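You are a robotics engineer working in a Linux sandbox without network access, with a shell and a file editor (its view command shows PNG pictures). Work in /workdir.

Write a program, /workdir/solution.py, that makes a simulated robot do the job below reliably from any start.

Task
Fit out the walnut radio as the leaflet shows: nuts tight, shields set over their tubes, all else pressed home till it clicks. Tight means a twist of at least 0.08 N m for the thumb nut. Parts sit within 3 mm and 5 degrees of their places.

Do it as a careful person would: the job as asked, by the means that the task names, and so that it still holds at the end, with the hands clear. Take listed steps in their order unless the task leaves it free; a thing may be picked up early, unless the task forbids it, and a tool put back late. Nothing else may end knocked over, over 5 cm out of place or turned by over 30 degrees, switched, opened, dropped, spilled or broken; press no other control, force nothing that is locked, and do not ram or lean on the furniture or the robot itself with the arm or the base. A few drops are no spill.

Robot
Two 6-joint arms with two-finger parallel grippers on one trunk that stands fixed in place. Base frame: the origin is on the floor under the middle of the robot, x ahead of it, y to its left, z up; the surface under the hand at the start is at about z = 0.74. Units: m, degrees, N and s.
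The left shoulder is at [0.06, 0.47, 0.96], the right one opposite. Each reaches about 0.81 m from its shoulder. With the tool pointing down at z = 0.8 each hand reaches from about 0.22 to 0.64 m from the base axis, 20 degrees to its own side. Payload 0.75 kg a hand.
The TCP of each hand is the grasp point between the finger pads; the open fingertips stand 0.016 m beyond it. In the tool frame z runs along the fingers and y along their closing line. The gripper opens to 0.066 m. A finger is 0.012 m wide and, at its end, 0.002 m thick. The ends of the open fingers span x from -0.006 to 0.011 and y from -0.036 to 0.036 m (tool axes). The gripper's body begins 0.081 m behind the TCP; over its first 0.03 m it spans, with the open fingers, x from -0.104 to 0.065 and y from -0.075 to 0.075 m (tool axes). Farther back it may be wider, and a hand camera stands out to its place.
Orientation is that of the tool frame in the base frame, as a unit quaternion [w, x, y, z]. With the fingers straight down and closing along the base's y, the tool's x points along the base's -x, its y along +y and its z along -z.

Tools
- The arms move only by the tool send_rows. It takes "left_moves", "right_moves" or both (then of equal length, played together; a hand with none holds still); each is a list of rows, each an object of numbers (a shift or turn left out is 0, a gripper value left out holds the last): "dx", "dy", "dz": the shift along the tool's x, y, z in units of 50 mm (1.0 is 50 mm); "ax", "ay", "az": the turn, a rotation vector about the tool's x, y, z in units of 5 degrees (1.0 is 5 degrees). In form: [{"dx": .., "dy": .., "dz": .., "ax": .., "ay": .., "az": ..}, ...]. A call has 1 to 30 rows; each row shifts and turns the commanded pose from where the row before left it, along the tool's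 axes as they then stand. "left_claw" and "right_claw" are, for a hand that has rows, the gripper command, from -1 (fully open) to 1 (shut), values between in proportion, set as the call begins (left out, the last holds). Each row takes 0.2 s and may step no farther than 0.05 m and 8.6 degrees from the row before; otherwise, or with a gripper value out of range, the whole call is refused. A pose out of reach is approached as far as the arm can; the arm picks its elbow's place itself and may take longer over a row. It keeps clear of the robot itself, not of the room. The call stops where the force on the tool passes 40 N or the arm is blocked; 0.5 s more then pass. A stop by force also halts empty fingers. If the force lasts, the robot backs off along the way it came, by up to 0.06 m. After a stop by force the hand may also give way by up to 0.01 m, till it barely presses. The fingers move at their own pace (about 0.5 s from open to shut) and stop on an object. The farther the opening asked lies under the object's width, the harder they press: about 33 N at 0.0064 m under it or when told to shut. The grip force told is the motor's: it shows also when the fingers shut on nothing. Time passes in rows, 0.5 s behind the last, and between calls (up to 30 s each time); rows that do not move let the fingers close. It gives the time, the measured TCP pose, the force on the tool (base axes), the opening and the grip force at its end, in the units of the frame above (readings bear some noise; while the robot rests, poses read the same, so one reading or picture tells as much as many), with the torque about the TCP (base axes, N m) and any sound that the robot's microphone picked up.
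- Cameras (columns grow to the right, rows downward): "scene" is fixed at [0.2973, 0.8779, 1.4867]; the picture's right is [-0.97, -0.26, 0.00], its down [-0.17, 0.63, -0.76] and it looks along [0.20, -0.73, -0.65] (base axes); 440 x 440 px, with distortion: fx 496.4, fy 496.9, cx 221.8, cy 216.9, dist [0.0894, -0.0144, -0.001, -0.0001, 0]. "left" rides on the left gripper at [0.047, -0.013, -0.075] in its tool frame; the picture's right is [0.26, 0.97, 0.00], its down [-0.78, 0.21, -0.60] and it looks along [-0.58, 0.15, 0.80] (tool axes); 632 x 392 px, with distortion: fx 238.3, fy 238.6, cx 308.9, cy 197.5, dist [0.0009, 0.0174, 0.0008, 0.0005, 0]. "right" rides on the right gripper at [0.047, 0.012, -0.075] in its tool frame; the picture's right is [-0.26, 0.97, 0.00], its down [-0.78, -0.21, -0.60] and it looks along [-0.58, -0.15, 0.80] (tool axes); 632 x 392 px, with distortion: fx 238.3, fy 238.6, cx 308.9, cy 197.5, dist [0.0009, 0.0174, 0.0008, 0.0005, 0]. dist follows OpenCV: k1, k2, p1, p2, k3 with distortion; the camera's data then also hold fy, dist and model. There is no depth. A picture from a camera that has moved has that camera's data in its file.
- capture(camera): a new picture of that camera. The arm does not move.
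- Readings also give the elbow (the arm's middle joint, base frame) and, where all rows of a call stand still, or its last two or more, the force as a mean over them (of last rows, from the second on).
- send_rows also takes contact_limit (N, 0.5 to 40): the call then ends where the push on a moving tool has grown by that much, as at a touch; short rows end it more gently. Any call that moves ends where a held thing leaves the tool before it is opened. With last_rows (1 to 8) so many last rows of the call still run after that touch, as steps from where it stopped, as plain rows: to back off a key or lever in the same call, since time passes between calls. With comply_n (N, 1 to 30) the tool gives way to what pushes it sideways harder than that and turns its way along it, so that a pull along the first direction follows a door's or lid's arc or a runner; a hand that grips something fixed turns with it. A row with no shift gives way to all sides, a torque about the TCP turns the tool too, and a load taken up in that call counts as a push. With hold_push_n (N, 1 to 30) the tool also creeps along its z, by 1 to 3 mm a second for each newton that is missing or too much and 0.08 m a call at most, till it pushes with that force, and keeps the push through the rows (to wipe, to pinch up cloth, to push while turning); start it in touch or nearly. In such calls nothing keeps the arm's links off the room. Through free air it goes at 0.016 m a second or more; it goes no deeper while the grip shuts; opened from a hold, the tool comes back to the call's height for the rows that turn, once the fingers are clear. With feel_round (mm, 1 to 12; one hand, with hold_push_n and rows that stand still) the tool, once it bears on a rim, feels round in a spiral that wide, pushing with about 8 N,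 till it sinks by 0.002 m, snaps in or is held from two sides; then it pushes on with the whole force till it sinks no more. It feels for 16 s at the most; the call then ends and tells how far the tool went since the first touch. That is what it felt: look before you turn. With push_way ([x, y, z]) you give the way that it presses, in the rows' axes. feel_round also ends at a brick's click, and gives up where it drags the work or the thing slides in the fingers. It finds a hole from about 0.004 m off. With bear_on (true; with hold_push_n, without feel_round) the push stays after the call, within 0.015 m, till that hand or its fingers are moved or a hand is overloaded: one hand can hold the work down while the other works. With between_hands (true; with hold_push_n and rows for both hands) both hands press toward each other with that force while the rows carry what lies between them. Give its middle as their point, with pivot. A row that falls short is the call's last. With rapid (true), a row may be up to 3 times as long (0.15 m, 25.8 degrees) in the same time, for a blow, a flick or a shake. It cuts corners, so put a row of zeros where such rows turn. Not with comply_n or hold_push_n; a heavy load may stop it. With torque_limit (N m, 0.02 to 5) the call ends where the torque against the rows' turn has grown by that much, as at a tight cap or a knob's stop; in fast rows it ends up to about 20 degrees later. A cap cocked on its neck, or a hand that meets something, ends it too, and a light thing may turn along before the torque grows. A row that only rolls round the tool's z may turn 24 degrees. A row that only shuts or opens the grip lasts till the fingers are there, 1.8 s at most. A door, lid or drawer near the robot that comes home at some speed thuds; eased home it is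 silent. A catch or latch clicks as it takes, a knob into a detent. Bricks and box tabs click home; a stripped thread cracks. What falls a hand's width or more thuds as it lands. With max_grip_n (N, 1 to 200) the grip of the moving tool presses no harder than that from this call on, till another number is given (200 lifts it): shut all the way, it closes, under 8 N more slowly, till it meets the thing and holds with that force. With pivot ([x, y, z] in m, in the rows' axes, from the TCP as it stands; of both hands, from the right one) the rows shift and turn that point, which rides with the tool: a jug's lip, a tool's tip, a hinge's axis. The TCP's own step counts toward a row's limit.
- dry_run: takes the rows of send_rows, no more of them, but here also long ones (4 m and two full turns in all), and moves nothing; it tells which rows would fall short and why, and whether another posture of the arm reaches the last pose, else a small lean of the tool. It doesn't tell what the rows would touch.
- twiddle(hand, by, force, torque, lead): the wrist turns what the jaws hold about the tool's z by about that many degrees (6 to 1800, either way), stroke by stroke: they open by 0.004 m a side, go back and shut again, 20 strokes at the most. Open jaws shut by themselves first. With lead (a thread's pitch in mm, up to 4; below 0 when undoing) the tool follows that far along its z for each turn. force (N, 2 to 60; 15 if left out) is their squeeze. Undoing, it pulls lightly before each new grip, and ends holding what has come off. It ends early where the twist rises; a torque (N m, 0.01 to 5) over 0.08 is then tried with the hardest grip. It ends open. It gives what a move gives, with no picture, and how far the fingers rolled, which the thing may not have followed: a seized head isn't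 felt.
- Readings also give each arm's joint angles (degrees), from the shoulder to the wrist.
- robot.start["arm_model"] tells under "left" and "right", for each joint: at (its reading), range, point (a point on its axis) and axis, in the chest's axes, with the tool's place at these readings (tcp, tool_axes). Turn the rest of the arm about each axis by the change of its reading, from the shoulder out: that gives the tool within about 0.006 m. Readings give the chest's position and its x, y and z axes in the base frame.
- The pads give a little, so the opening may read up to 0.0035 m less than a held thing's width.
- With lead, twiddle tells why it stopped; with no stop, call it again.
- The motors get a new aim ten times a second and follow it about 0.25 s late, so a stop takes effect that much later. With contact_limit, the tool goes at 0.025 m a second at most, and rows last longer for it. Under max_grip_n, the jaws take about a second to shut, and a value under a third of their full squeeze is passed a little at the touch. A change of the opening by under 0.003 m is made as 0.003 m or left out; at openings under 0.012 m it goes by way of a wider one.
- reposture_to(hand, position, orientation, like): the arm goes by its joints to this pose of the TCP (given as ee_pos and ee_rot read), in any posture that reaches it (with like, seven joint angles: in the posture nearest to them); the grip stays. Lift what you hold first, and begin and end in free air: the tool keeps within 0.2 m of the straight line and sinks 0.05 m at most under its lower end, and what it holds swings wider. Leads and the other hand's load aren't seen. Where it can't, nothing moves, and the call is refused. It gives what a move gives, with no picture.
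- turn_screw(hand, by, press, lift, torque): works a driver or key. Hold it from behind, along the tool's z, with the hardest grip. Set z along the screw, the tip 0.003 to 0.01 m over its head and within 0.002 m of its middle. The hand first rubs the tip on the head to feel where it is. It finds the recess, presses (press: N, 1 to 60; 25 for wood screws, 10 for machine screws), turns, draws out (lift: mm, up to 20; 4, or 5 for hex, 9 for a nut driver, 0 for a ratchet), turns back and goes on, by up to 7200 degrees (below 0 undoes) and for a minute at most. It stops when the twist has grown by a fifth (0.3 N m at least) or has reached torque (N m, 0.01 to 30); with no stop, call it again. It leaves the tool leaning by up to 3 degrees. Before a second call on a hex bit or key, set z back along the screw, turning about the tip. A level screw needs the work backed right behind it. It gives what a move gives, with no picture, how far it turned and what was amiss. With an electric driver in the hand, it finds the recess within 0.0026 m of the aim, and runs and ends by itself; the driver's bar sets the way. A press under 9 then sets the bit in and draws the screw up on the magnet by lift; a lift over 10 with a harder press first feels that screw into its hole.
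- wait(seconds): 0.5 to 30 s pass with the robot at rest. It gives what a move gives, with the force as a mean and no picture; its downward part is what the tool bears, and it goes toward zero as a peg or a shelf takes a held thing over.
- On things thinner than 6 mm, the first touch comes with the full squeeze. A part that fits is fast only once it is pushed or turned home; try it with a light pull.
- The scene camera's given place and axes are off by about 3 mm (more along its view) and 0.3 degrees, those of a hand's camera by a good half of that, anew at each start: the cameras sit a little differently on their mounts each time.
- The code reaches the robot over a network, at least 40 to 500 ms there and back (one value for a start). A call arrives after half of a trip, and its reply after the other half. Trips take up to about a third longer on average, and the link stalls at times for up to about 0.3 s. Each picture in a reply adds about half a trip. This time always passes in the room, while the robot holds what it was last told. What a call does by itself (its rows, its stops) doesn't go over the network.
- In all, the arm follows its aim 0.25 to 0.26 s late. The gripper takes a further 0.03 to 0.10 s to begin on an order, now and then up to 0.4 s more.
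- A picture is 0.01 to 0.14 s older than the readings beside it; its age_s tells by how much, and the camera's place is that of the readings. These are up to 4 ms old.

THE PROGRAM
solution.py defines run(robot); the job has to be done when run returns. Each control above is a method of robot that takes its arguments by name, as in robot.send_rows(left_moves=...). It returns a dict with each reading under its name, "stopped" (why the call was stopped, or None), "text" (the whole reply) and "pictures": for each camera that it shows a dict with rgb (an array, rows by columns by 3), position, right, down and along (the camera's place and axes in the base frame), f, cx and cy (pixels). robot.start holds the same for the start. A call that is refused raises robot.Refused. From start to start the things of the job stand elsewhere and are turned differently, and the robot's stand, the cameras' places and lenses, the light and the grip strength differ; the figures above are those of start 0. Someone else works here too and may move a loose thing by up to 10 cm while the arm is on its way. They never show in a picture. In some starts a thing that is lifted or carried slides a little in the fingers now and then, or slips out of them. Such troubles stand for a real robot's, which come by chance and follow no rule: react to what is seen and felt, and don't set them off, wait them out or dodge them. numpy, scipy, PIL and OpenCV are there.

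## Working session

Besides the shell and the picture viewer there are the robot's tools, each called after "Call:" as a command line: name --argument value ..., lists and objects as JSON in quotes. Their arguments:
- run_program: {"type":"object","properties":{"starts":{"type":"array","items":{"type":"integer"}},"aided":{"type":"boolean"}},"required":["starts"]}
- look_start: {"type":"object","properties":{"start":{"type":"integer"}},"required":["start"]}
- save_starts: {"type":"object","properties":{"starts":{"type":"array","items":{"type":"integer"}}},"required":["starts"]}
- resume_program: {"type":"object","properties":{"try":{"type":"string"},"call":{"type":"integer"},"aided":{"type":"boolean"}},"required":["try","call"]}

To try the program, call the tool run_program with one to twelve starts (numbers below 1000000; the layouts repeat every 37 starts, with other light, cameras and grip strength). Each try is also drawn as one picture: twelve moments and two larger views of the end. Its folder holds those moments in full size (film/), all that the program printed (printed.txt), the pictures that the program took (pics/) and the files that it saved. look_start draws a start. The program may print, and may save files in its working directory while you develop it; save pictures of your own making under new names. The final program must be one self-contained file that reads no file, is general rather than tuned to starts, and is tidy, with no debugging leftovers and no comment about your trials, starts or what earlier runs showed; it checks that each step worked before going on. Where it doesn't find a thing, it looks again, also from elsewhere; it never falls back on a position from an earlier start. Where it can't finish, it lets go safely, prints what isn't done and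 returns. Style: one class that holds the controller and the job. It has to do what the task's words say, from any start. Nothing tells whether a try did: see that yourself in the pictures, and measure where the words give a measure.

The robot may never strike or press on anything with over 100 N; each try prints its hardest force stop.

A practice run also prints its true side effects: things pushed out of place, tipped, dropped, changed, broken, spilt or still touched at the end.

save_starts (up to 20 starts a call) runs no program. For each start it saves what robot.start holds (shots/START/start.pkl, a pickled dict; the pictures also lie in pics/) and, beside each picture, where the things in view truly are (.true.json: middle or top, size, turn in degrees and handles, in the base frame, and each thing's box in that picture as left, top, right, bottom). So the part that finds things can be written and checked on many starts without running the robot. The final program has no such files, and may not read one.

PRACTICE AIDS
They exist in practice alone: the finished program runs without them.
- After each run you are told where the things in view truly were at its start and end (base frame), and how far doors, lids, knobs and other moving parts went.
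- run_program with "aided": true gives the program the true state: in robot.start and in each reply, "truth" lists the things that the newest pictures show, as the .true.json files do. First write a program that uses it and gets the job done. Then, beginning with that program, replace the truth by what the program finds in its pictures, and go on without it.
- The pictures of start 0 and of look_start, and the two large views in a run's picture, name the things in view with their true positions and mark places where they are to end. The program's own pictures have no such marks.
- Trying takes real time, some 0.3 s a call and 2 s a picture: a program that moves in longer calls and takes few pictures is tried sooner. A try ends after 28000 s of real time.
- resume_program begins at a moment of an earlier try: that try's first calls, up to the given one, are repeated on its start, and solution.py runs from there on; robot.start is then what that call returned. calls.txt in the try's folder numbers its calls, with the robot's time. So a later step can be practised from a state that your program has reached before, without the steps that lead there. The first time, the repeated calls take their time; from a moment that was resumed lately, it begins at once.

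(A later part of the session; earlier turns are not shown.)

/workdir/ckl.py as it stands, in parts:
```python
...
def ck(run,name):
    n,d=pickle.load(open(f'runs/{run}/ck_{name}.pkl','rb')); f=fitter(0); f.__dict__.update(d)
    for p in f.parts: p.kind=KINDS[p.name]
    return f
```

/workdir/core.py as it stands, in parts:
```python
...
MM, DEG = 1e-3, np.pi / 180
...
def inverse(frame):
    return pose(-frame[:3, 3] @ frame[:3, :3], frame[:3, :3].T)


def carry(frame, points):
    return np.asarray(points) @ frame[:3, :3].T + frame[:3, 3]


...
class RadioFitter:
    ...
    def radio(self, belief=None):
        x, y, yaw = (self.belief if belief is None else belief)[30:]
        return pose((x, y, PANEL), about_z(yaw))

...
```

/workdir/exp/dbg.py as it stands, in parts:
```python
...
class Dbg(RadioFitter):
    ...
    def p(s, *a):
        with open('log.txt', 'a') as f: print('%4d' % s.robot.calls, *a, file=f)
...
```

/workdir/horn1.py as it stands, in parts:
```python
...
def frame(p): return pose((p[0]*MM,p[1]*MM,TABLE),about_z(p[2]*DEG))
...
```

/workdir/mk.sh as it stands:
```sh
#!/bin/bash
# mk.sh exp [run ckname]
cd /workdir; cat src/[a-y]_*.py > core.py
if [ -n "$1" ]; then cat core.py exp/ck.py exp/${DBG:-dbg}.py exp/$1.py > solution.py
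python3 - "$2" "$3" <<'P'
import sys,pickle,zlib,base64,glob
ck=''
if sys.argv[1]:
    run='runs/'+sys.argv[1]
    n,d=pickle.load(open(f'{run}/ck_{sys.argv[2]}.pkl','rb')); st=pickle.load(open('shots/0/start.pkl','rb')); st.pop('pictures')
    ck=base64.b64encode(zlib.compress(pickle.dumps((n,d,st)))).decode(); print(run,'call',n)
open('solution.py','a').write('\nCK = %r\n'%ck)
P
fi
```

```bash
cd /workdir; cat src/g_job.py
```

```text
    # ------------------------------------------------------------ picking up and putting down

    def measure_standing(self, part, reach):
        """Looks for a part that stands within reach of where it is thought to be."""
        fit = self.sight(self.look(), part, [part.frame], grid((reach, MM), (reach, MM), (2 * MM, 2 * MM)),
                         [3 * MM, 3 * MM, 2 * MM, 0.3 * DEG, 0.3 * DEG, 5 * DEG if part.kind.bent and part.seat is None else 1e-4])
        if not fit.good:
            raise RuntimeError("it isn't where it was seen")
        part.frame = fit.frame

    def measure_load(self, view, doubt=0.3, slide=6, swing=9, margin=0.15):
        """Measures how the load sits in the fingers, within this doubt (mm and degrees) of how it sat.
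        If that fits the picture better by margin, it is taken to have slid or swung between them."""
        part, tool, pads = self.load, self.tool_at(view.hand, view.joints), pose(PAD)
        frame, spread = tool @ part.held, np.array([MM, MM, MM, DEG, DEG, DEG if part.kind.bent else 1e-4])
        guesses = [tool @ nudged(pads, (0, 0, 0, 0, angle, 0)) @ inverse(pads) @ part.held
                   for angle in grid((swing * DEG, 3 * DEG))[:, 0]]
        firm = self.sight(view, part, [frame], grid(0, 0, 0), doubt * spread)
        loose = self.sight(view, part, guesses, grid((slide * MM, MM), 0, (slide * MM, MM)) @ tool[:3, :3].T, 2 * spread)
        fit = loose if loose.share > firm.share + margin else firm
        if fit.share > 0.35:
            part.held = inverse(tool) @ fit.frame
        return fit

    def grasp(self, part, tilt, swing, rise=0.0):
        """Grips a standing part, looking at it twice on the way in. The tool leans more if the reach needs it."""
        kind = part.kind

        def near(share):
            point = carry(part.frame, (kind.grip + rise) * UP)
            tools = [self.holding(self.hand, point, tilt + more, swing) for more in np.arange(0, 12) * DEG]
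            tool = next((tool for tool in tools if self.reaches(self.hand, tool)), tools[0])
            return shifted(tool, share * retreat(kind, tool))

        self.travel(near(1), **self.jaws(kind.width + 0.016))
        self.measure_standing(part, 0.016)
        try:
            self.go(near(0.55), 0.01)
            self.measure_standing(part, 0.005)
            self.go(near(0.1), 0.006)
            self.settle(near(0), PAD, 1.3 * MM, 1.5 * MM)
            self.grip(0, max_grip_n=200)
            if abs(self.opening() - kind.width) > 4.5 * MM:
                raise RuntimeError("the fingers didn't close on it")
        except RuntimeError:
            self.grip(kind.width + 0.016)
            self.go(near(1), 0.008)
            raise
        held = inverse(self.tool()) @ part.frame
        part.held, self.load = shifted(held, (0, -carry(held, kind.grip * UP)[1], 0)), part

    def take(self, part, hold):
        self.use(hold.hand)
        self.grasp(part, hold.tilt, hold.swing, hold.rise)
        self.shift(0.04 * UP)
        self.measure_load(self.look(), 1.5)

    def load_hold(self, foot):
        """The best way to stand the load on a point, as it now sits in the fingers."""
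        x, _, z = self.load.held[:3, 2]
        return self.best_hold(self.hand, self.load.kind, foot, np.arctan2(-x, -z))

    def upright(self, axes, foot):
        """The tool's pose near these axes that holds the load upright with its foot at a point."""
        held = self.load.held
        axes = turn(np.cross(axes @ held[:3, 2], UP)) @ axes
        return pose(foot - axes @ held[:3, 3], axes)

    def let_go(self):
        """Takes the strain off the load, opens the fingers and lifts them clear."""
        part = self.load
        self.follow([self.joints[self.hand]], push=2)
        frame, self.load = self.tool() @ part.held, None
        part.frame = pose(frame[:3, 3], about_z(yaw_of(frame)))
        self.grip(part.kind.width + 0.014)
        self.shift(retreat(part.kind, self.tool()))

    def set_down(self, spots):
        """Stands the load on the handiest of these points."""
        hold, spot = min(((self.load_hold(spot), spot) for spot in spots), key=lambda option: option[0].cost)
        self.travel(self.upright(hold.axes, spot + 0.03 * UP))
        self.measure_load(self.look(), swing=24)
        self.go(self.upright(hold.axes, spot + 5 * MM * UP), 0.006)
        self.follow(self.line(self.tool(), self.upright(hold.axes, spot - 3 * MM * UP), 2 * MM), push=0.5)
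        part = self.load
        self.let_go()
        part.frame[2, 3] = spot[2]

    # ------------------------------------------------------------ putting a part in its place

    def load_height(self):
        return carry(self.tool(), self.load.held[:3, 3])[2] - PANEL

    def lower(self, axes, at, offset):
        """Lowers the load into its place, with a wiggle if it catches; tells whether it went in.
        Held up, the soft arm pushes outward, so the aim draws back as it passes below the rim."""
        rim = self.place(at, self.load.kind.entry)
        frame = about_z(self.bearing(self.hand, rim)) * MM

        def over(depth, angle=0.0, wiggle=0.0):
            out, aside = 1.3 * wiggle * np.cos(angle) - 0.3 * max(depth - 0.5, 0), 2.5 * wiggle * np.sin(angle)
            return self.upright(axes, rim + frame @ (offset[0] + out, offset[1] + aside, -depth))

        self.settle(over(-2.5), self.load.held[:3, 3], 0.7 * MM, 2 * MM)
        for way in ([over(depth) for depth in (-1, 0.5, 2, 3.5, 5)],
                    [over(6.5, angle, 1) for angle in np.linspace(np.pi, 5 * np.pi, 13)] + [over(6.5)]):
            self.follow([self.readings_for(self.hand, tool) for tool in way], push=0.1)
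            if self.load_height() < self.load.kind.entry - 3.5 * MM:
                return True
        return False

    def set_in(self, at, tries):
        """Steers the load over its place and lowers it in. If it lands on the rim, it is lifted and tried again."""
        kind = self.load.kind
        axes = self.load_hold(self.place(at, kind.home)).axes

        def over(height):
            return self.upright(axes, self.place(at, height))

        self.travel(over(kind.above + 0.03))
        for height in sorted({kind.above + 0.014, kind.above + 0.006, kind.entry + 0.006}, reverse=True):
            view = self.look()
            self.measure_load(view)
            if not kind.bent:
                self.follow_radio(view)
            self.go(over(height), 0.006)
        for attempt, offset in enumerate(tries):
            view = self.look()
            self.measure_load(view, **(dict(swing=24, margin=0.05) if attempt else {}))
            self.learn_panel(view)
            if self.lower(axes, at, offset):
                self.follow(self.line(self.tool(), over(kind.rest), 3 * MM), push=0.3)
                self.seat(self.load, at, kind.rest)
                return
            self.drive(self.line(self.tool(), over(kind.entry + 5 * MM), 4 * MM))
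        self.drive(self.line(self.tool(), over(kind.above + 0.02), 0.008))
        raise RuntimeError("it won't go into its place")

    def fetch(self, name, at):
        """Takes up a part so that it can go to its place, by way of the table if one hold won't do for both."""
        parts = [part for part in self.parts if part.name == name and part.seat is None]
        if not parts:
            raise RuntimeError("it isn't to be seen")
        goal = self.place(at, parts[0].kind.home)
        plan = self.plan_carry(parts, goal)
        if plan.cost > 12 and not parts[0].kind.bent:
            relay = self.plan_relay(parts, goal)
            if relay.cost + 3 < plan.cost:
                self.take(relay.part, relay.hold)
                self.set_down([relay.goal])
                plan = self.plan_carry([relay.part], goal)
        if plan.cost > 150:
            raise RuntimeError("no hand can bring it to its place")
        self.take(plan.part, plan.hold)

    # ------------------------------------------------------------ making it fast

    def clicks_owed(self):
        """How many clicks the step at hand still lacks: its own, and one for each part that came out again."""
        return 1 + sum(sound.count("pop") - sound.count("snap") for sound in self.sounds)

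    def press(self):
        """Presses the load down, harder each time and following it if it slides, till it clicks; then eases off."""
        start = self.tool()
        for push in (8, 14, 20, 26, 30, 33, 33):
            sunk = start[2, 3] - self.tool()[2, 3]
            stopped = self.follow([self.readings_for(self.hand, shifted(start, -(sunk + 1.5 * MM) * UP))], push=push)
            if stopped or self.clicks_owed() < 1 or sunk > 8 * MM:
                break
        self.follow([self.joints[self.hand]] * 5, push=np.linspace(3 if stopped else push, 3, 6)[1:])

    def arc(self, point, tilt, first, last):
        """The joint readings that swing the pads about the upright through a point."""
        swings = np.linspace(first, last, int(abs(last - first) / (7 * DEG)) + 2)[1:]
        return [self.readings_for(self.hand, self.holding(self.hand, point, tilt, swing)) for swing in swings]

    def swing_about(self, point):
        """How far the tool is now swung off the arm's plane through a point."""
        x, y = self.tool()[:2, 1]
        return (np.arctan2(-x, y) - self.bearing(self.hand, point) + np.pi) % (2 * np.pi) - np.pi

    def screw(self, nut, at):
        """Turns a nut down stroke by stroke, till it shows at the foot of its stud and its twist has
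        stopped two strokes. The looks between also follow the radio, which creeps under the strokes."""
        hand, tilt, swing = self.plan_screwing(self.place(at, nut.kind.home + nut.kind.grip))
        self.use(hand)
        above = self.holding(hand, self.place(at, nut.kind.rest + 0.034), tilt, 0)
        self.travel(above, **self.jaws(0.03))
        stops = 0
        for _ in range(int(2 * NUT_TURNS * np.pi / swing / 3)):
            height = self.inspect(nut)
            if height > nut.kind.home + 0.8 * MM:
                stops = 0
            if stops >= 2:
                return
            point = self.place(at, height + 7 * MM)

            def swung(last, **options):
                return self.follow(self.arc(point, tilt, self.swing_about(point), last), **options) or ""

            self.go(self.holding(hand, point, tilt, 0), 0.006)
            for _ in range(3):
                swung(swing, pause=3, **self.jaws(0.03))
                stopped = swung(-swing, push=2, pause=5, max_grip_n=NUT_GRIP, torque_limit=NUT_TWIST, **self.jaws(0))
                stops += "torque" in stopped
                if stops > 2 or "force" in stopped:
                    break
            swung(0, pause=3, **self.jaws(0.03))
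            self.go(above, 0.008)
        raise RuntimeError("it doesn't get tight")

    def horn_angle(self, horn):
        """Looks at the horn from above; returns how far it has still to turn. It goes the long way
        round, which keeps its bell off the hand."""
        foot = horn.frame[:3, 3]
        point = foot - 0.17 * about_z(self.bearing(self.hand, foot))[:, 0]
        self.travel(self.holding(self.hand, np.r_[point[:2], 1.07], 10 * DEG, 0), **self.jaws(FULL_OPENING))
        view = self.look()
        self.learn_panel(view, (8, 5, 3, 2))
        guesses = [pose(horn.frame[:3, 3], about_z(yaw_of(horn.frame) + yaw)) for yaw in grid((30 * DEG, 2 * DEG))[:, 0]]
        fit = self.sight(view, horn, guesses, grid((2 * MM, MM), (2 * MM, MM), 0), [MM, MM, MM, 0.5 * DEG, 0.5 * DEG, 3 * DEG])
        if not fit.good:
            raise RuntimeError("it isn't where it was put")
        self.seat(horn, DRIVER_CUP, horn.kind.rest, yaw_of(fit.frame))
        return (np.pi - yaw_of(horn.seat) + 1) % (2 * np.pi) - 1

    def turn_horn(self, horn):
        """Turns the horn in its socket till its bell faces the front, and presses it home."""
        for _ in range(7):
            angle = self.horn_angle(horn)
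            if abs(angle) < 3 * DEG and self.clicks_owed() < 1:
                return
            tilt, first, last = self.plan_stroke(horn, angle)
            self.grasp(horn, tilt, first)
            self.follow(self.arc(carry(self.tool(), PAD), tilt, first, last), push=1.5)
            if abs(angle) < 15 * DEG:
                self.press()
            self.let_go()
            self.seat(horn, DRIVER_CUP, horn.kind.rest, yaw_of(horn.frame))
        raise RuntimeError("it won't turn and click")

    def seat(self, part, at, height, yaw=0.0):
        """Notes that a part stands in its place, and so moves with the radio."""
        part.seat = pose((at[0] * MM, at[1] * MM, height), about_z(yaw - yaw_of(self.radio())))
        part.frame = self.radio() @ part.seat

    def inspect(self, part):
        """Makes sure by a look that a part stands in its place; returns its foot's height over the panel."""
        view = self.look()
        self.follow_radio(view, 0.3)
        fit = self.sight(view, part, [part.frame], grid((2 * MM, MM), (2 * MM, MM), (6 * MM, MM)), [MM, MM, 2 * MM, DEG, DEG, 1e-4])
        if not fit.good:
            raise RuntimeError("it doesn't show in its place")
        return fit.frame[2, 3] - PANEL

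    def fasten(self, part, at):
        """Presses or screws a part home that has been set in its place, and lets it go."""
        clicks = part.name not in ("nut", "shield")
        if clicks and not part.kind.bent and self.clicks_owed() > 0:
            if not self.load:
                hold = self.plan_carry([part], part.frame[:3, 3]).hold
                self.use(hold.hand)
                self.grasp(part, hold.tilt, hold.swing)
            self.press()
        if self.load:
            self.let_go()
            self.seat(part, at, part.kind.rest, yaw_of(part.frame))
        if part.name == "nut":
            self.screw(part, at)
        if part.kind.bent:
            self.turn_horn(part)
        if clicks and self.clicks_owed() > 0:
            raise RuntimeError("it didn't click")
        self.seat(part, at, part.kind.home, yaw_of(part.frame))
        self.inspect(part)

    # ------------------------------------------------------------ the job

    def free_hand(self):
        """Lets go of the load in its place or on the table."""
        if self.load and abs(self.opening() - self.load.kind.width) > 5 * MM:
            self.load = None
        if self.load and self.load.seat is not None:
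            self.let_go()
        elif self.load:
            self.set_down(self.free_spots(self.load.kind))

    def recover(self):
        """Gets ready to try a step again. The horn can't stand on the table, so it stays in the hand."""
        self.sag[self.hand] = SAG.copy()
        self.anchor()
        if self.load and self.load.kind.bent and self.load.seat is None and self.opening() > self.load.kind.width - 5 * MM:
            return
        self.free_hand()
        self.find_radio(forget=True)
        self.survey()

    def seated(self, name, at):
        """The part of this name that stands at this place, if there is one."""
        return next((part for part in self.parts if part.name == name and part.seat is not None
                     and np.allclose(part.seat[:2, 3], np.multiply(at, MM))), None)

    def fit(self, name, at):
        """Does one step of the leaflet, trying again where something goes wrong."""
        self.sounds.clear()
        for attempt in range(ATTEMPTS):
            try:
                if attempt:
                    self.recover()
                if not self.seated(name, at):
                    if not self.load:
                        self.fetch(name, at)
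                    self.set_in(at, np.roll(RETRY_OFFSETS, -3 * attempt, 0)[:4])
                self.fasten(self.seated(name, at), at)
                return
            except (RuntimeError, self.robot.Refused) as trouble:
                self.trouble(trouble)
        raise RuntimeError(f"the {name} can't be fitted")

    def prepare(self):
        for self.hand in HANDS[::-1]:
            self.anchor()
        for self.hand in HANDS[::-1]:
            self.go(self.facing((0.33, 0.45, 1.05), 10))
        for hand in HANDS:
            self.use(hand)
            self.calibrate()
        self.survey()
```

```bash
cd /workdir; cat src/c_vis.py src/c_wshape.py
```

```text
# ---------------------------------------------------------------- pictures and edges

def pixels(view, points):
    """Where points given in the camera's frame lie in its picture."""
    depth = np.maximum(points[..., 2], 4 * MM)
    x, y = np.clip(points[..., 0] / depth, -9, 9), np.clip(points[..., 1] / depth, -9, 9)
    k1, k2, p1, p2 = view.dist[:4]
    r2 = np.minimum(x * x + y * y, 2.6)
    gain = 1 + k1 * r2 + k2 * r2 * r2 + 2 * p1 * y + 2 * p2 * x
    return np.stack([x * gain + p2 * r2, y * gain + p1 * r2], -1) * view.focal + view.centre


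def sample(image, spots, how=cv2.INTER_CUBIC):
    flat = spots.reshape(-1, 2).astype(np.float32)
    grid = np.resize(flat, (len(flat) // 1000 + 1, 1000, 2))
    values = cv2.remap(image, grid, None, how, borderMode=cv2.BORDER_REPLICATE)
    return values.reshape(-1, *image.shape[2:])[:len(flat)].reshape(spots.shape[:-1] + image.shape[2:])


def in_sight(view, points, cover):
    """Which points (camera frame) lie inside the picture and outside the covered pixels."""
    spots = pixels(view, points)
    inside = (points[..., 2] > 0.02) & (spots > 3).all(-1) & (spots < np.array(cover.shape[::-1]) - 4).all(-1)
    return inside & (sample(cover, spots, cv2.INTER_NEAREST) == 0)


def paint_hull(view, cover, points, margin):
    """Covers the outline of a convex body given in the camera's frame."""
    if points[:, 2].max() > 0.01:
        hull = cv2.convexHull(np.round(pixels(view, points)).astype(np.int32))
        cv2.fillConvexPoly(cover, hull, 1)
        cv2.polylines(cover, [hull], True, 1, 2 * margin)


def edge_set(points, tangents, outward, weights=GREY, mode=CONTRAST):
    """One row for each edge point: place, direction, outward side, colour weights, mode."""
    count = len(points)
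    return np.hstack([np.broadcast_to(column, (count, 3)) for column in (points, tangents, outward, weights)]
                     + [np.full((count, 1), mode)])


def ring(centre, radius, count, weights=GREY, mode=CONTRAST):
    """The edge points of a level circle given in mm."""
    angles = np.arange(count) * 2 * np.pi / count
    outward = np.c_[np.cos(angles), np.sin(angles), np.zeros(count)]
    return edge_set((np.array(centre) + radius * outward) * MM, np.cross(UP, outward), outward, weights, mode)


def find_edges(view, frame, edges, reach):
    """Looks across each edge for its place in the picture; frame takes the model to the camera."""
    here = carry(frame, edges[:, :3])
    spots = pixels(view, here)
    along = unit(pixels(view, here + 1e-4 * edges[:, 3:6] @ frame[:3, :3].T) - spots)
    across = along[:, ::-1] * [-1, 1]
    side = ((pixels(view, here + 1e-4 * edges[:, 6:9] @ frame[:3, :3].T) - spots) * across).sum(1)
    across *= np.where(side < 0, -1, 1)[:, None]
    offsets = np.arange(-reach - 2.5, reach + 2.6, 0.5)
    line = spots[:, None] + offsets[:, None] * across[:, None]
    colour = sum(sample(view.image, line + k * along[:, None]) for k in (-1, 0, 1)) / 3
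    level = (colour * edges[:, None, 9:12]).sum(2)
    strength = np.choose(edges[:, 12:].astype(int), [
        level[:, 3:-5] - level[:, 5:-3],
        level[:, 4:-4] - (level[:, :-8] + level[:, 8:]) / 2,
        np.sqrt(((colour[:, 3:-5] - colour[:, 5:-3]) ** 2).mean(2))])
    offsets = offsets[5:-5]
    before, middle, after = strength[:, :-2], strength[:, 1:-1], strength[:, 2:]
    peaks = np.where((middle >= before) & (middle > after) & (middle > 3), middle, 0)
    best = np.arange(len(edges)), (np.sqrt(peaks) * np.exp(-0.5 * (offsets / reach) ** 2)).argmax(1)
    bend = np.minimum(before[best] - 2 * middle[best] + after[best], -1e-6)
    offset = offsets[best[1]] + 0.25 * np.clip((before[best] - after[best]) / bend, -2, 2)
    return spots + offset[:, None] * across, across, np.minimum(peaks[best] / 15, 1)


def fit_edges(view, prior, spread, outline, cover, reaches, start=None):
    """Fits a model's pose in the camera's frame to the picture's edges, under a Gaussian prior.

    outline gives the edges that can be seen from an eye in the model's frame. The result's
    share is the part of those edges that was found where the fitted pose puts them.
    """
    frame = prior if start is None else start
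    stiffness = np.linalg.inv(spread)
    for reach in reaches:
        edges = outline(inverse(frame)[:3, 3])
        edges = edges[in_sight(view, carry(frame, edges[:, :3]), cover)]
        if len(edges) < 15:
            return Record(frame=prior, spread=spread, share=0.0, count=0)
        found, across, trust = find_edges(view, frame, edges, reach)
        for _ in range(3):
            here = carry(frame, edges[:, :3])
            miss = ((pixels(view, here) - found) * across).sum(1)
            slope = across * view.focal / here[:, 2:]
            slope = np.c_[slope, -(slope * here[:, :2]).sum(1) / here[:, 2]] @ frame[:3, :3]
            jacobian = np.c_[slope, np.cross(edges[:, :3], slope)]
            weight = trust / (1 + (4 * miss / reach) ** 2) / max(0.7, reach / 4) ** 2
            information = jacobian.T @ (jacobian * weight[:, None]) + stiffness
            pull = jacobian.T @ (weight * miss) + stiffness @ twist_between(prior, frame)
            frame = nudged(frame, -np.linalg.solve(information, pull))
    hits = (np.abs(miss) < 0.8) & (trust > 0)
    return Record(frame=frame, spread=np.linalg.inv(information), share=hits.mean(), count=hits.sum())


def edge_field(image):
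    """For each pixel, the direction of the edge there as a vector of twice its angle, 0 to 1 long."""
    level = np.log(image + 15)
    gx, gy = (cv2.Sobel(level, cv2.CV_32F, dx, 1 - dx, scale=1 / 8) for dx in (1, 0))
    xx, xy, yy = ((a * b).sum(2) for a, b in ((gx, gx), (gx, gy), (gy, gy)))
    return cv2.GaussianBlur(np.dstack([xx - yy, 2 * xy]) / (xx + yy + 0.04 ** 2)[..., None], (0, 0), 0.8)


def masked_field(view, cover):
    """A picture's edge field and, third, whether a pixel is in sight."""
    seen = np.pad(1 - cover[2:-2, 2:-2], 2).astype(np.float32)[..., None]
    return np.dstack([view.field * seen, seen])


def match_edges(view, field, frame, edges, shifts):
    """For each shift (camera axes) of a model: how well its edges lie along the picture's, summed,
    and how many of them are in sight."""
    here = carry(frame, edges[:, :3])
    x, y = unit(pixels(view, here + 1e-4 * edges[:, 3:6] @ frame[:3, :3].T) - pixels(view, here)).T
    found = sample(field, pixels(view, (here + shifts[:, None]).astype(np.float32)), cv2.INTER_LINEAR)
    return found[..., 0] @ (y * y - x * x) - found[..., 1] @ (2 * x * y), found[..., 2].sum(1)


def tints_of(image, reference):
    """Each pixel's brightness, redness and blueness against a reference colour, as logarithms."""
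    red, green, blue = np.moveaxis(np.log((image + 5) / (reference + 5)), 2, 0)
    return np.dstack([(red + green + blue) / 3, red - green, blue - green])


def finger_model(opening):
    edges = []
    for side in ((1, 1, 1), (1, -1, 1)):
        for start, end, outward, count in FINGER_EDGES:
            points = np.linspace(start, end, count) * MM + (0, opening / 2, 0)
            edges.append(edge_set(points * side, unit(points[-1] - points[0]) * side, np.multiply(outward, side), -GREY, STEP))
    return np.vstack(edges)


def panel_model():
    """The edges on the radio's panel, and its cups as (x, y, inner radius, outer radius, height)."""
    edges = [ring((*at, 0), 29.7, 60, GREY, RIDGE) for at in DIAL_SHAFTS]
    edges += [ring((*at, 0), 16.66, 40, GREY, RIDGE) for at in KNOB_SHAFTS]
    edges += [ring((*at, 7.1), 7.05, 24, GREY, STEP) for at in STUDS]
    edges += [ring((*at, 0), 28.25, 60, GREY, STEP) for at in TUBE_SOCKETS[:2]]
    for at in TUBE_SOCKETS[2:]:
        edges += [ring((*at, 15.3), 19.3, 40, GREY, STEP), ring((*at, 15.3), 14.7, 40, -GREY, STEP)]
    for name, at in COIL_CUPS.items():
        edges += [ring((*at, 0), 27.3, 60, TINTS[name], STEP), ring((*at, 0), 20.6, 40, -TINTS[name], STEP),
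                  ring((*at, 0), 16.8, 40, TINTS[name], STEP), ring((*at, 10.8), 16.7, 40, TINTS[name], STEP)]
    edges += [ring((*DRIVER_CUP, 9.1), 27.9, 60, 2 * GREY, STEP), ring((*DRIVER_CUP, 9.1), 24.4, 60, -2 * GREY, STEP)]
    for x, weights in ((PANEL_FRONT, WOOD), (PANEL_BACK, -GREY)):
        edges.append(edge_set(np.linspace((x, -150, 0), (x, 150, 0), 50) * MM, (0, 1, 0), (x, 0, 0), weights, STEP))
    for y in (-PANEL_SIDE, PANEL_SIDE):
        edges.append(edge_set(np.linspace((-100, y, 0), (100, y, 0), 40) * MM, (1, 0, 0), (0, y, 0), WOOD, STEP))
    edges = np.vstack(edges)
    edges[:, 6:9] = unit(edges[:, 6:9])
    cups = [(*at, 15.4, 20.3, 15.1) for at in TUBE_SOCKETS] + [(*at, 17.1, 20.3, 10.6) for at in COIL_CUPS.values()]
    return edges, np.array(cups + [(*DRIVER_CUP, 24.4, 27.9, 8.8)]) * MM


def behind_cups(points, eye, cups):
    """Which points the cups' walls hide from the eye."""
    way = (eye - points)[:, None]
    start = points[:, None, :2] - cups[:, :2]
    first = np.clip((MM - points[:, None, 2]) / way[..., 2], 0, 1)
    last = np.clip((cups[:, 4] - points[:, None, 2]) / way[..., 2], 0, 1)
    nearest = np.clip(-(start * way[..., :2]).sum(2) / (way[..., :2] ** 2).sum(2), first, last)
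    radii = [np.linalg.norm(start + t[..., None] * way[..., :2], axis=2) for t in (nearest, first, last)]
    return ((last > first + 1e-6) & (radii[0] < cups[:, 3]) & (np.maximum(radii[1], radii[2]) > cups[:, 2])).any(1)


def panel_pattern(yaw, pitch):
    """The panel's colours as seen from straight above, one pixel to each pitch (mm); rows run along x."""
    x, y = np.mgrid[-150:151:pitch, -200:201:pitch]
    x, y = x * np.cos(yaw) + y * np.sin(yaw), y * np.cos(yaw) - x * np.sin(yaw)
    pattern = np.full(x.shape + (3,), 25, np.float32)
    pattern[(np.abs(x) > PANEL_BACK) | (np.abs(y) > PANEL_SIDE)] = 80, 60, 45
    marks = [(at, 28.7, 30.7, 110) for at in DIAL_SHAFTS] + [(at, 15.7, 17.7, 110) for at in KNOB_SHAFTS]
    marks += [(at, 0, 28, 130) for at in TUBE_SOCKETS[:2]] + [(at, 0, 7, 130) for at in STUDS]
    for name, colour in (("red", (150, 20, 20)), ("green", (25, 90, 35)), ("yellow", (170, 120, 15))):
        marks += [(COIL_CUPS[name], 0, 16, colour), (COIL_CUPS[name], 21, 27, colour)]
    for (cx, cy), inner, outer, colour in marks:
        radius = np.hypot(x - cx, y - cy)
        pattern[(radius >= inner) & (radius < outer)] = colour
    return pattern


def blotches(image, seen):
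    """The colours of a top view less their surroundings', with tint counting more than brightness."""
    level = np.log(np.maximum(image, 0) + 20)
    level = (level - 0.75 * level.mean(2, keepdims=True)) * seen[..., None]
    near, far = (cv2.GaussianBlur(level, (0, 0), size) / (cv2.GaussianBlur(seen, (0, 0), size)[..., None] + 1e-3)
                 for size in (1.5, 8))
    return ((near - far) * seen[..., None]).astype(np.float32)


# ---------------------------------------------------------------- the parts' shapes

def make_shape(stations):
    """A body swept by circles. Each station (mm) is radius, height, 1 if its rim shows as an
    edge and, for a bent body, its offset along x and its axis's lean toward x in degrees."""
    table = np.array([tuple(station) + (0,) * (5 - len(station)) for station in stations], float)
    radius, lean = table[:, 0] * MM, table[:, 4] * DEG
    centre = np.c_[table[:, 3], np.zeros(len(table)), table[:, 1]] * MM
    axis = np.c_[np.sin(lean), np.zeros(len(table)), np.cos(lean)]
    run, flare = np.linalg.norm(np.diff(centre, axis=0), axis=1), np.diff(radius)
    normal = unit(np.c_[run, -flare])
    walls, rims = [], []
    for k in np.flatnonzero(run > 0):
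        count = int(np.hypot(run[k], flare[k]) / (2 * MM)) + 1
        for t in (np.arange(count) + 0.5) / count:
            walls.append(np.r_[centre[k] + t * (centre[k + 1] - centre[k]), unit(centre[k + 1] - centre[k]),
                               radius[k] + t * flare[k], normal[k]])
    for k, faces in enumerate(zip(np.r_[[(0, -1)], normal], np.r_[normal, [(0, 1)]])):
        circle = ring((0, 0, 0), table[k, 0], int(2.5 * table[k, 0]) + 14)
        points, tangent, outward = (circle[:, c:c + 3] @ about_y(lean[k]).T for c in (0, 3, 6))
        sides = [radial * outward + axial * axis[k] for radial, axial in faces]
        rims.append(np.c_[edge_set(centre[k] + points, tangent, outward), sides[0], sides[1],
                          np.full(len(points), table[k, 2])])
    solid = run > 0
    cones = Record(start=centre[:-1][solid], axis=unit(np.diff(centre, axis=0))[solid], length=run[solid],
                   radius=radius[:-1][solid], flare=(flare / np.maximum(run, 1e-9))[solid])
    rims = np.vstack(rims)
    middle = (rims[:, :3].min(0) + rims[:, :3].max(0)) / 2
    walls = np.array(walls)
    inside = np.vstack([walls[:, :3] + 0.55 * walls[:, 6:7] * about_z(angle)[0] for angle in np.arange(4) * np.pi / 2])
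    return Record(walls=walls, inside=inside[::len(inside) // 17], rims=rims, cones=cones, height=rims[:, 2].max(), radius=radius.max(),
                  middle=middle, span=np.linalg.norm(rims[:, :3] - middle, axis=1).max())


def gap_to(shape, points):
    """About how far points lie outside a body; below zero inside it."""
    cones = shape.cones
    height = points @ cones.axis.T - (cones.start * cones.axis).sum(1)
    squared = (points ** 2).sum(-1, keepdims=True) - 2 * points @ cones.start.T + (cones.start ** 2).sum(1)
    within = np.clip(height, 0, cones.length)
    beside = np.sqrt(np.maximum(squared - height ** 2, 0)) - cones.radius - cones.flare * within
    beside = np.where(within == height, beside / np.hypot(1, cones.flare), beside)
    return np.where((within == height), beside, np.hypot(np.maximum(beside, 0), height - within)).min(-1)


def outline_of(shape, eye):
    """The edges of a body that an eye sees: its contour and its marked rims."""
    centre, axis, (radius, radial, axial) = shape.walls[:, :3], shape.walls[:, 3:6], shape.walls[:, 6:].T
    height = ((eye - centre) * axis).sum(1)
    toward = eye - centre - height[:, None] * axis
    cosine = (radius - axial / radial * height) / np.linalg.norm(toward, axis=1)
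    edges = []
    for side in (1, -1):
        sine = side * np.sqrt(np.maximum(1 - cosine ** 2, 0))
        out = cosine[:, None] * unit(toward) + sine[:, None] * np.cross(axis, unit(toward))
        edges.append(edge_set(centre + radius[:, None] * out, radial[:, None] * axis - axial[:, None] * out,
                              radial[:, None] * out + axial[:, None] * axis)[np.abs(cosine) < 1])
    rims = shape.rims
    below, above = (((eye - rims[:, :3]) * rims[:, c:c + 3]).sum(1) > 0 for c in (13, 16))
    edges = np.vstack(edges + [rims[(below != above) | (below & (rims[:, 19] > 0)), :13]])
    steps = np.geomspace(1.5 * MM, 2.5 * shape.radius, 10)[:, None]
    rays = edges[:, None, :3] + steps * unit(eye - edges[:, :3])[:, None]
    return edges[gap_to(shape, rays).min(1) > -0.3 * MM]


def tint_scores(views, shape, frame, shifts):
    """For each shift of a body: how much of it has the colour that is looked for, in all these views."""
    points = (carry(frame, shape.inside) + shifts[:, None]).astype(np.float32)
    like, seen = sum(sample(view.likeness, pixels(view, carry(view.to_camera, points)), cv2.INTER_LINEAR)
                     for view in views).mean(1).T
    return like / (seen + 0.3)


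def edge_scores(views, shape, frame, shifts):
    """For a square of shifts of a body: how well its edges show in all these views, each one step off at most."""
    total, weight, side = 0, 0.5, round(len(shifts) ** 0.5)
    for view in views:
        edges = outline_of(shape, inverse(view.to_camera @ frame)[:3, 3])
        edges = edges[::max(1, len(edges) // 60)]
        fitting, seen = match_edges(view, view.beside, view.to_camera @ frame, edges, shifts @ view.to_camera[:3, :3].T)
        total += cv2.dilate(fitting.reshape(side, side), np.ones((3, 3))).ravel() / len(edges)
        weight += seen / len(edges)
    return total / weight
```

```bash
cd /workdir; cat exp/ck.py exp/dbg.py exp/f1.py exp/k1.py ed.py ckl.py pk.py pl.py; ls runs | tail -20
```

```text
import pickle, base64, time, zlib
class Count:
    def __init__(s, robot, n=0): s.r, s.calls = robot, n; s.start = robot.start; s.Refused = robot.Refused
    def __getattr__(s, name):
        f = getattr(s.r, name)
        def g(**k):
            s.calls += 1; return f(**k)
        return g
def checkpoint(s, name):
    d = {k: v for k, v in s.__dict__.items() if k not in ('robot', 'log', 'latest', 'panel_edges', 'cups', 'shapes', 'views')}
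    d['state'] = {k: v for k, v in s.state.items() if k != 'pictures'}
    pickle.dump((s.robot.calls, d), open('ck_%s.pkl' % name, 'wb'))
def begin(cls, robot):
    if not CK: return cls(Count(robot))
    n, d, start = pickle.loads(zlib.decompress(base64.b64decode(CK)))
    c = Count(robot, n); c.start = start; s = cls(c); s.__dict__.update(d)
    for p in s.parts: p.kind = KINDS[p.name]
    return s

np.set_printoptions(precision=1, suppress=True, linewidth=200)
class Dbg(RadioFitter):
    def __init__(s, robot):
        s.n = 0; s.latest = []; s.at = (0, 0); s.brief = []; s.logf = None
        super().__init__(robot)
    def p(s, *a):
        with open('log.txt', 'a') as f: print('%4d' % s.robot.calls, *a, file=f)
    def b(s, *a): s.brief.append(' '.join(map(str, a))); s.p('##', *a)
    def look(s):
        r = s.robot.capture(camera=s.hand); shot = r['pictures'][s.hand]; t = r.get('truth') or []
        if isinstance(t, dict): t = t.get('things', sum([v if isinstance(v, list) else v.get('things', []) for v in t.values()], []))
        s.latest = t
        view = s.view_of(s.hand, shot, s.opening()); s.n += 1; view.n = s.n
        ps = [(p.name, p.frame, getattr(p, 'held', None) if p is s.load else None) for p in s.parts]
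        shot = dict(shot); shot['jpg'] = cv2.imencode('.jpg', shot.pop('rgb'), [cv2.IMWRITE_JPEG_QUALITY, 97, cv2.IMWRITE_JPEG_SAMPLING_FACTOR, cv2.IMWRITE_JPEG_SAMPLING_FACTOR_444])[1]
        pickle.dump(dict(hand=s.hand, shot=shot, opening=s.opening(), belief=s.belief, doubt=s.doubt, truth=s.latest, ps=ps), open('v%03d.pkl' % s.n, 'wb'))
        return view
    def ft(s): h = s.hand; return 'F%s T%.2f w%.1f g%.0f' % (np.round(s.state[h + '_ft_force']).astype(int), s.state[h + '_wrist_torque'][2], s.opening() * 1e3, s.state[h + '_finger_force'])
    def note(s, r):
        super().note(r)
        extra = [l for l in r['text'].split('\n') if not l.startswith(('t:', 'left_', 'right_', 'chest', 'stops so far')) and 'joints allow' not in l]
        if extra:
            s.p('>>', ' | '.join(extra)[:130])
            if (r.get('stopped') and 'torque' not in r['stopped']) or r.get('heard', 'snap') != 'snap': s.b('>>', s.robot.calls, str(r.get('stopped') or r.get('heard'))[:60])
    def sight(s, view, part, guesses, shifts, *a):
        r = super().sight(view, part, guesses, shifts, *a); frame = guesses[len(guesses) // 2]
        t = 'sc%.2f sh%.2f n%d d%s lean%s%s' % (r.score, r.share, r.count, (r.frame - frame)[:3, 3] * 1e3, np.degrees(r.frame[:2, 2]), ' yaw %.1f' % np.degrees(yaw_of(r.frame) - yaw_of(s.radio())) if part.kind.bent else '')
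        if part is s.load and len(shifts) == 1: s.firm = t
        else: s.p(' v%d' % view.n, part.name, 'HELD %s |' % s.firm if part is s.load else '', t)
        return r
    def learn_panel(s, view, *a):
        T = inverse(s.radio()) @ s.tool_at(view.hand, view.joints); r = super().learn_panel(view, *a)
        s.p(' panel v%d' % view.n, r.good, '%.2f n%d' % (r.share, r.count), 'tool shift', (inverse(s.radio()) @ s.tool_at(view.hand, view.joints) - T)[:3, 3] * 1e3); return r
    def settle(s, tool, point, *a, **k):
        n = s.robot.calls; super().settle(tool, point, *a, **k); s.p(' settled in', s.robot.calls - n, (carry(s.tool(), point) - carry(tool, point)) * 1e3)
    def off(s):
        P = inverse(s.radio()) @ s.tool() @ s.load.held
        return np.r_[P[:3, 3] * 1e3 - (*s.at, 0), np.degrees(P[:2, 2])]
    def follow(s, way, push=0., **k):
        r = super().follow(way, push, **k)
        push = np.ravel(push)[-1]
        if push and s.load: s.p(' pushed', push, s.off(), s.ft())
        elif push: s.p(' pads', (carry(inverse(s.radio()) @ s.tool(), PAD) * 1e3 - (*s.at, 0)), s.ft())
        return r
    def lower(s, axes, at, offset):
        r = super().lower(axes, at, offset); s.p('LOWER', s.load.name, offset, r)
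        if not r: s.b('miss', s.load.name)
        return r
    def take(s, part, hold):
        s.p('TAKE', part.name, hold.hand, part.frame[:3, 3] * 1e3, 'cost %.1f tilt %.0f swing %.0f rise %.0f' % (hold.cost, hold.tilt / DEG, hold.swing / DEG, hold.rise * 1e3)); super().take(part, hold)
    def set_down(s, spots):
        s.b('set down', s.load.name); super().set_down(spots)
    def plan_screwing(s, *a):
        r = super().plan_screwing(*a); s.p('SCREW', r[0], r[1] / DEG, r[2] / DEG); return r
    def plan_stroke(s, horn, angle):
        r = super().plan_stroke(horn, angle); s.p('STROKE', angle / DEG, np.array(r) / DEG); return r
    def search(s, views, kind):
        r = super().search(views, kind); got = []
        for sc, F in sorted(r, key=lambda c: -c[0]):
            if len(got) < 6 and sc > .12 and all(np.linalg.norm(F[:2, 3] - g[1:]) > .03 for g in got): got.append(np.r_[sc, F[:2, 3]])
        s.p(' search', [k for k in KINDS if KINDS[k] is kind][0], ' '.join('%.2f(%.3f,%.3f)' % tuple(g) for g in got)); return r
    def survey(s):
        n = s.n; t = time.process_time(); super().survey(); s.b('survey', 'v%d-%d' % (n + 1, s.n), len(s.parts), '%.0fs' % (time.process_time() - t))
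    def inspect(s, part):
        r = super().inspect(part); s.p('INSPECT', part.name, '%.1f' % (r * 1e3)); return r
    def trouble(s, t): s.b('TROUBLE', s.robot.calls, STEPS[s.done][0], str(t)[:50])
    def result(s, name, at):
        s.look(); R = [x for x in s.latest if 'walnut' in x['name']]
        if not R: return
        F = inverse(pose((*R[0]['centre'][:2], PANEL), about_z((R[0]['yaw'] + 90) * DEG)))
        for x in s.latest:
            q = carry(F, (*x['centre'][:2], x['foot_top_z'][0])) * 1e3 - (*at, 0)
            if x['name'].endswith(name) and (np.hypot(*q[:2]) < 15 or name == 'horn'): s.p('TRUE', name, q, x['yaw'] - R[0]['yaw'])
    def job(s, upto=99, cks=True):
        try:
            if not s.parts: s.prepare(); checkpoint(s, '00')
            for name, at in STEPS[s.done:upto]:
                s.at = at; s.p('STEP', s.done, name, at, 't=%.0f' % s.state['t']); s.fit(name, at); s.done += 1; s.result(name, at); checkpoint(s, '%02d' % s.done)
            s.park()
        except RuntimeError as e: s.b('GAVE UP', str(e)[:50])
        finally:
            print('done', s.done, ';'.join(s.brief)[-1200:]); pickle.dump(dict(belief=s.belief), open('log.pkl', 'wb'))
def run(robot):
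    begin(Dbg, robot).job()
JOINT_HIGH[1] = 69.3 * DEG
def run(robot):
    s = begin(Dbg, robot); s.use('right'); k = max([p for p in s.parts if p.name == 'knob'], key=lambda p: p.frame[0, 3])
    s.travel(s.holding('right', k.frame[:3, 3] + .07 * UP, 34 * DEG, 0), **s.jaws(.05)); s.measure_standing(k, .016); out = [str(k.frame[:3, 3] * 1e3)]
    for tilt, swing in ((30, 0), (33, 0), (40, 0), (33, 10), (36, 18), (42, 25), (48, 30)):
        at = lambda h: s.holding('right', k.frame[:3, 3] + h * MM * UP, tilt * DEG, swing * DEG)
        if not s.reaches('right', at(50)): out.append('%d/%d far' % (tilt, swing)); continue
        s.travel(at(62)); s.go(at(50), .006); s.go(at(50), .006); what = 'free'
        for h in range(47, 10, -3):
            if not s.reaches('right', at(h)): what = 'limit'; break
            s.follow([s.readings_for('right', at(h))], push=.01); now = (carry(s.tool(), PAD)[2] - k.frame[2, 3]) * 1e3
            if now > h + 5: what = 'blocked'; break
        P = hand_points(.05); g = s.room(carry(s.tool(), P))[12:]
        out.append('%d/%d %s h%.1f gap%.1f at%s %s' % (tilt, swing, what, now, g.min() * 1e3, P[12:][g.argmin()] * 1e3, s.ft())); s.p(tilt, swing, (inverse(s.radio()) @ s.tool()).round(5).tolist()); s.go(at(62), .008)
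    print('\n'.join(out))
def sub(p,*pairs):
    p='/workdir/'+p; t=open(p).read()
    for a,b in pairs:
        assert a in t,(p,a); t=t.replace(a,b)
    open(p,'w').write(t)
def cut(p,a,b,new):
    p='/workdir/'+p; t=open(p).read(); i=t.index(a); j=t.index(b,i) if b else len(t); open(p,'w').write(t[:i]+new+t[j:])
from dv import *
def ck(run,name):
    n,d=pickle.load(open(f'runs/{run}/ck_{name}.pkl','rb')); f=fitter(0); f.__dict__.update(d)
    for p in f.parts: p.kind=KINDS[p.name]
    return f
from pl import *
JOINT_HIGH[1]=68*DEG
for n in range(20):
    f=layout(n); P=f.parts; out=[]
    for p in P:
        f.parts=[p]; loc=carry(inverse(f.radio()),p.frame[:3,3])*1e3
        if np.linalg.norm(np.maximum(np.abs(loc[:2])-CABINET*1e3,0))>90: continue
        c=min(f.best_hold(h,p.kind,p.frame[:3,3],t*DEG).cost for h in HANDS for t in range(0,61,8))
        if c>4.5: out.append('%s(%.0f,%.0f)=%.0f'%(p.name,loc[0],loc[1],c))
    print(n,f.belief[30:32].round(3),' '.join(out),flush=True)
from dv import *
import sys
def layout(n):
    f=fitter(n); T={}
    for p in glob.glob(f'shots/{n}/pics/*.true.json'):
        d=json.load(open(p)); d=d if isinstance(d,list) else d['things']
        for x in d: T[(x['name'],tuple(np.round(x['centre'],2)))]=x
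    for x in T.values():
        if 'walnut' in x['name']: f.belief[30:]=(*x['centre'][:2],(x['yaw']+90)*DEG)
        k=next((k for k in KINDS if x['name'].endswith(k)),None)
        if k and k!='horn': f.parts.append(Record(name=k,kind=KINDS[k],frame=pose((*x['centre'][:2],x['foot_top_z'][0])),seat=None))
    return f
if __name__=='__main__':
  for n in eval(sys.argv[1]):
    f=layout(n); out=[]
    for name,at in STEPS[:-1]:
        k=KINDS[name]; place=carry(f.radio(),(*np.multiply(at,MM),k.home)); loose=[p for p in f.parts if p.name==name and p.frame[2,3]<.78]
        if not loose: loose=[Record(name=name,kind=k,frame=pose((.61,-.19,.74)))]; f.parts+=loose
        p=f.plan_carry(HANDS,loose,place)
        if p.cost<np.inf: out.append('%s%.0f/%.0f'%(name[0]+p.hand[0].upper(),p.cost,np.degrees(np.arccos(-p.put[2,2])))); p.part.frame=pose(place)
        else: out.append(name[0]+'--'); loose[0].frame=pose(place)
    print(n,f.belief[30:32].round(3),' '.join(out),flush=True)
025_start1
026_start0
026_start12
026_start2
026_start3
026_start4
026_start6
026_start7
026_start9
027_start0
027_start1
027_start12
028_start12
029_start12
030_start1
031_start0
031_start14
031_start2
031_start7
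032_start2
```

```bash
cd /workdir; cat kb3.py dv.py; cat > lay.py <<'E'
from ckl import *
import sys
for run in ('031_start2','031_start7','031_start0','031_start14'):
    f=ck(run,'00'); print(run,f.belief[30:32].round(3),round(f.belief[32]/DEG,1))
    print('  ',' '.join('%s(%.0f,%.0f)'%(p.name[:6],*(carry(inverse(f.radio()),p.frame[:3,3])[:2]*1e3)) for p in f.parts))
E
./mk.sh; python3 lay.py
```

```text
from ckl import *
JOINT_HIGH[1]=68*DEG
for run in ('031_start2','031_start7'):
    f=ck(run,'00'); k=max([p for p in f.parts if p.name=='knob'],key=lambda p:p.frame[0,3]); kind=k.kind; b=f.belief.copy(); all_=f.parts
    for u in (0,20,40,60,80):
        f.belief=b.copy(); v=u/2.1*MM; f.belief[30:]+=(-v,0,-v*.11/.105**2); out=[]
        f.parts=[]; near=min((f.room(p.frame[None,:3,3]+.01*UP,False)[0]-p.kind.shape.radius,p.name) for p in all_)
        f.parts=[p for p in all_ if p is k or p.name in('driver','horn')]
        h=min((f.best_hold('right',kind,k.frame[:3,3],t*DEG) for t in range(24,57,4)),key=lambda h:h.cost); T=f.holding('right',k.frame[:3,3]+(kind.grip)*UP,h.tilt,h.swing); g=f.room(carry(T,hand_points(.04)))[12:]
        print(run,u,'cost %.1f tilt %.0f swing %.0f gap %.0f'%(h.cost,h.tilt/DEG,h.swing/DEG,1e3*g.min()),hand_points(.04)[12+g.argmin()]*1e3,near)
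from core import *
import pickle,glob,json,time
np.set_printoptions(precision=4,suppress=True,linewidth=200)
def fitter(n):
    return RadioFitter(Record(start=pickle.load(open(f'shots/{n}/start.pkl','rb'))))
def show(view,sets,s=2,gamma=.7,crop=None):
    im=cv2.resize(((np.clip(view.image,0,255)/255.)**gamma*255).astype('uint8'),None,fx=s,fy=s,interpolation=cv2.INTER_CUBIC)
    for uv,col in sets:
        for u in uv:
            if np.abs(u).max()<2000: cv2.circle(im,tuple(np.round(((u+.5)*s-.5)*16).astype(int)),12,col,-1,cv2.LINE_AA,4)
    if crop is not None:
        c,r=crop; im=cv2.getRectSubPix(im,(int(2*r*s),int(2*r*s)),(float(c[0]*s),float(c[1]*s)))
    return np.ascontiguousarray(im[::-1,::-1,::-1])
def sheet(ims,cols,name='v/a.png'):
    h=max(i.shape[0] for i in ims); w=max(i.shape[1] for i in ims); M=np.zeros((h*((len(ims)+cols-1)//cols),w*cols,3),'uint8')
    for k,i in enumerate(ims): M[k//cols*h:k//cols*h+i.shape[0],k%cols*w:k%cols*w+i.shape[1]]=i
    cv2.imwrite(name,M)
def loadv(run,k,f=None,final=False):
    n=int(run.split('start')[-1]); d=pickle.load(open(f'runs/{run}/v{k:03d}.pkl','rb'))
    if 'jpg' in d['shot']: d['shot']['rgb']=cv2.imdecode(d['shot']['jpg'],1)
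    f=f or fitter(n if n<20 else 0); f.belief=pickle.load(open(f'runs/{run}/log.pkl','rb'))['belief'] if final else d['belief']; f.doubt=d['doubt']; f.parts=[Record(name=n,kind=KINDS[n],frame=F,held=H,seat=None) for n,F,H in d.get('ps',[])]; f.load=next((p for p in f.parts if p.held is not None),None); f.hand=d['hand']
    v=f.view_of(d['hand'],d['shot'],d['opening']); v.truth=d['truth']; v.k=k; v.opening=d['opening']; return f,v
def ortho(f,v,z,x=(.25,.85),y=(-.55,.65),res=.001):
    X,Y=np.meshgrid(np.arange(x[1],x[0],-res),np.arange(y[1],y[0],-res),indexing='ij')
    P=carry(inverse(f.camera(v)),np.stack([X,Y,0*X+z],-1)); im=sample(v.image,pixels(v,P)); im[~in_sight(v,P,v.fingers)]*=.3
    im=np.ascontiguousarray(np.clip(im,0,255).astype('uint8')[...,::-1])
    for a in np.arange(np.ceil(x[0]*10)/10,x[1],.1): r=int((x[1]-a)/res); cv2.line(im,(0,r),(9999,r),(255,200,0),1); cv2.putText(im,'%.1f'%a,(2,r-2),0,.4,(255,255,0))
    for a in np.arange(np.ceil(y[0]*10)/10,y[1],.1): r=int((y[1]-a)/res); cv2.line(im,(r,0),(r,9999),(255,200,0),1); cv2.putText(im,'%.1f'%a,(r+2,12),0,.4,(255,255,0))
    return im
def plot(series,name='v/a.png',W=640,H=400,cols=3):
    ims=[]
    for title,sets in series:
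        im=np.full((H,W,3),255,'uint8'); A=np.vstack([np.c_[s[0],s[1]] for s in sets]); lo,hi=A.min(0),A.max(0)+1e-9
        tr=lambda P:np.round(np.c_[45+(P[:,0]-lo[0])/(hi[0]-lo[0])*(W-55),H-25-(P[:,1]-lo[1])/(hi[1]-lo[1])*(H-45)]).astype(int)
        for k in range(6):
            v=lo+(hi-lo)*k/5; p=tr(v[None])[0]; cv2.line(im,(p[0],20),(p[0],H-25),(220,)*3); cv2.line(im,(45,p[1]),(W-10,p[1]),(220,)*3)
            cv2.putText(im,'%.3g'%v[0],(p[0]-15,H-8),0,.4,(0,0,0)); cv2.putText(im,'%.3g'%v[1],(2,p[1]+4),0,.4,(0,0,0))
        for s,c in zip(sets,[(200,0,0),(0,0,200),(0,150,0),(0,150,200),(150,0,150),(0,0,0)]*3):
            P=tr(np.c_[s[0],s[1]])
            if len(s)>2: cv2.polylines(im,[P.astype('int32')],False,c,1,cv2.LINE_AA)
            for p in P: cv2.circle(im,tuple(map(int,p)),2,c,-1)
        cv2.putText(im,title,(50,14),0,.5,(0,0,0)); ims.append(im)
    sheet(ims,cols,name)
031_start2 [0.484 0.03 ] -3.4
   nut(21,-370) red co(56,455) yellow(42,340) knob(1,-293) nut(133,-337) shield(147,340) green (-54,443) dial(-80,-343) knob(171,-109) shield(117,242) dial(-89,-239) tube(-54,232) tube(-40,305) tube(-110,316) tube(-121,249) driver(135,-216) horn(262,-284)
031_start7 [0.486 0.034] 1.2
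   nut(22,-369) nut(97,-368) yellow(15,429) green (-110,357) knob(92,-203) shield(157,360) dial(-115,-318) dial(-77,-226) tube(-34,256) shield(127,217) knob(157,-108) tube(38,264) tube(34,333) driver(117,-266) tube(-35,328) red co(270,322) horn(237,-305)
031_start0 [0.55  0.062] -6.1
   red co(55,385) nut(28,-439) knob(4,-327) yellow(-68,378) nut(79,-376) knob(15,-235) shield(81,306) green (-170,394) shield(110,234) dial(-189,-133) dial(-48,-266) tube(-73,220) tube(-142,219) tube(-78,295) tube(-146,291) driver(93,-254) horn(188,-331)
031_start14 [ 0.562 -0.046] -4.1
   nut(10,-322) knob(-27,-270) yellow(-61,404) nut(12,-391) knob(32,-215) green (-200,373) shield(56,331) shield(63,238) dial(-101,-246) tube(-158,301) horn(129,-343) tube(-223,275) dial(-180,-314) tube(-197,211) driver(111,-224) red co(158,339) tube(-133,239)
```

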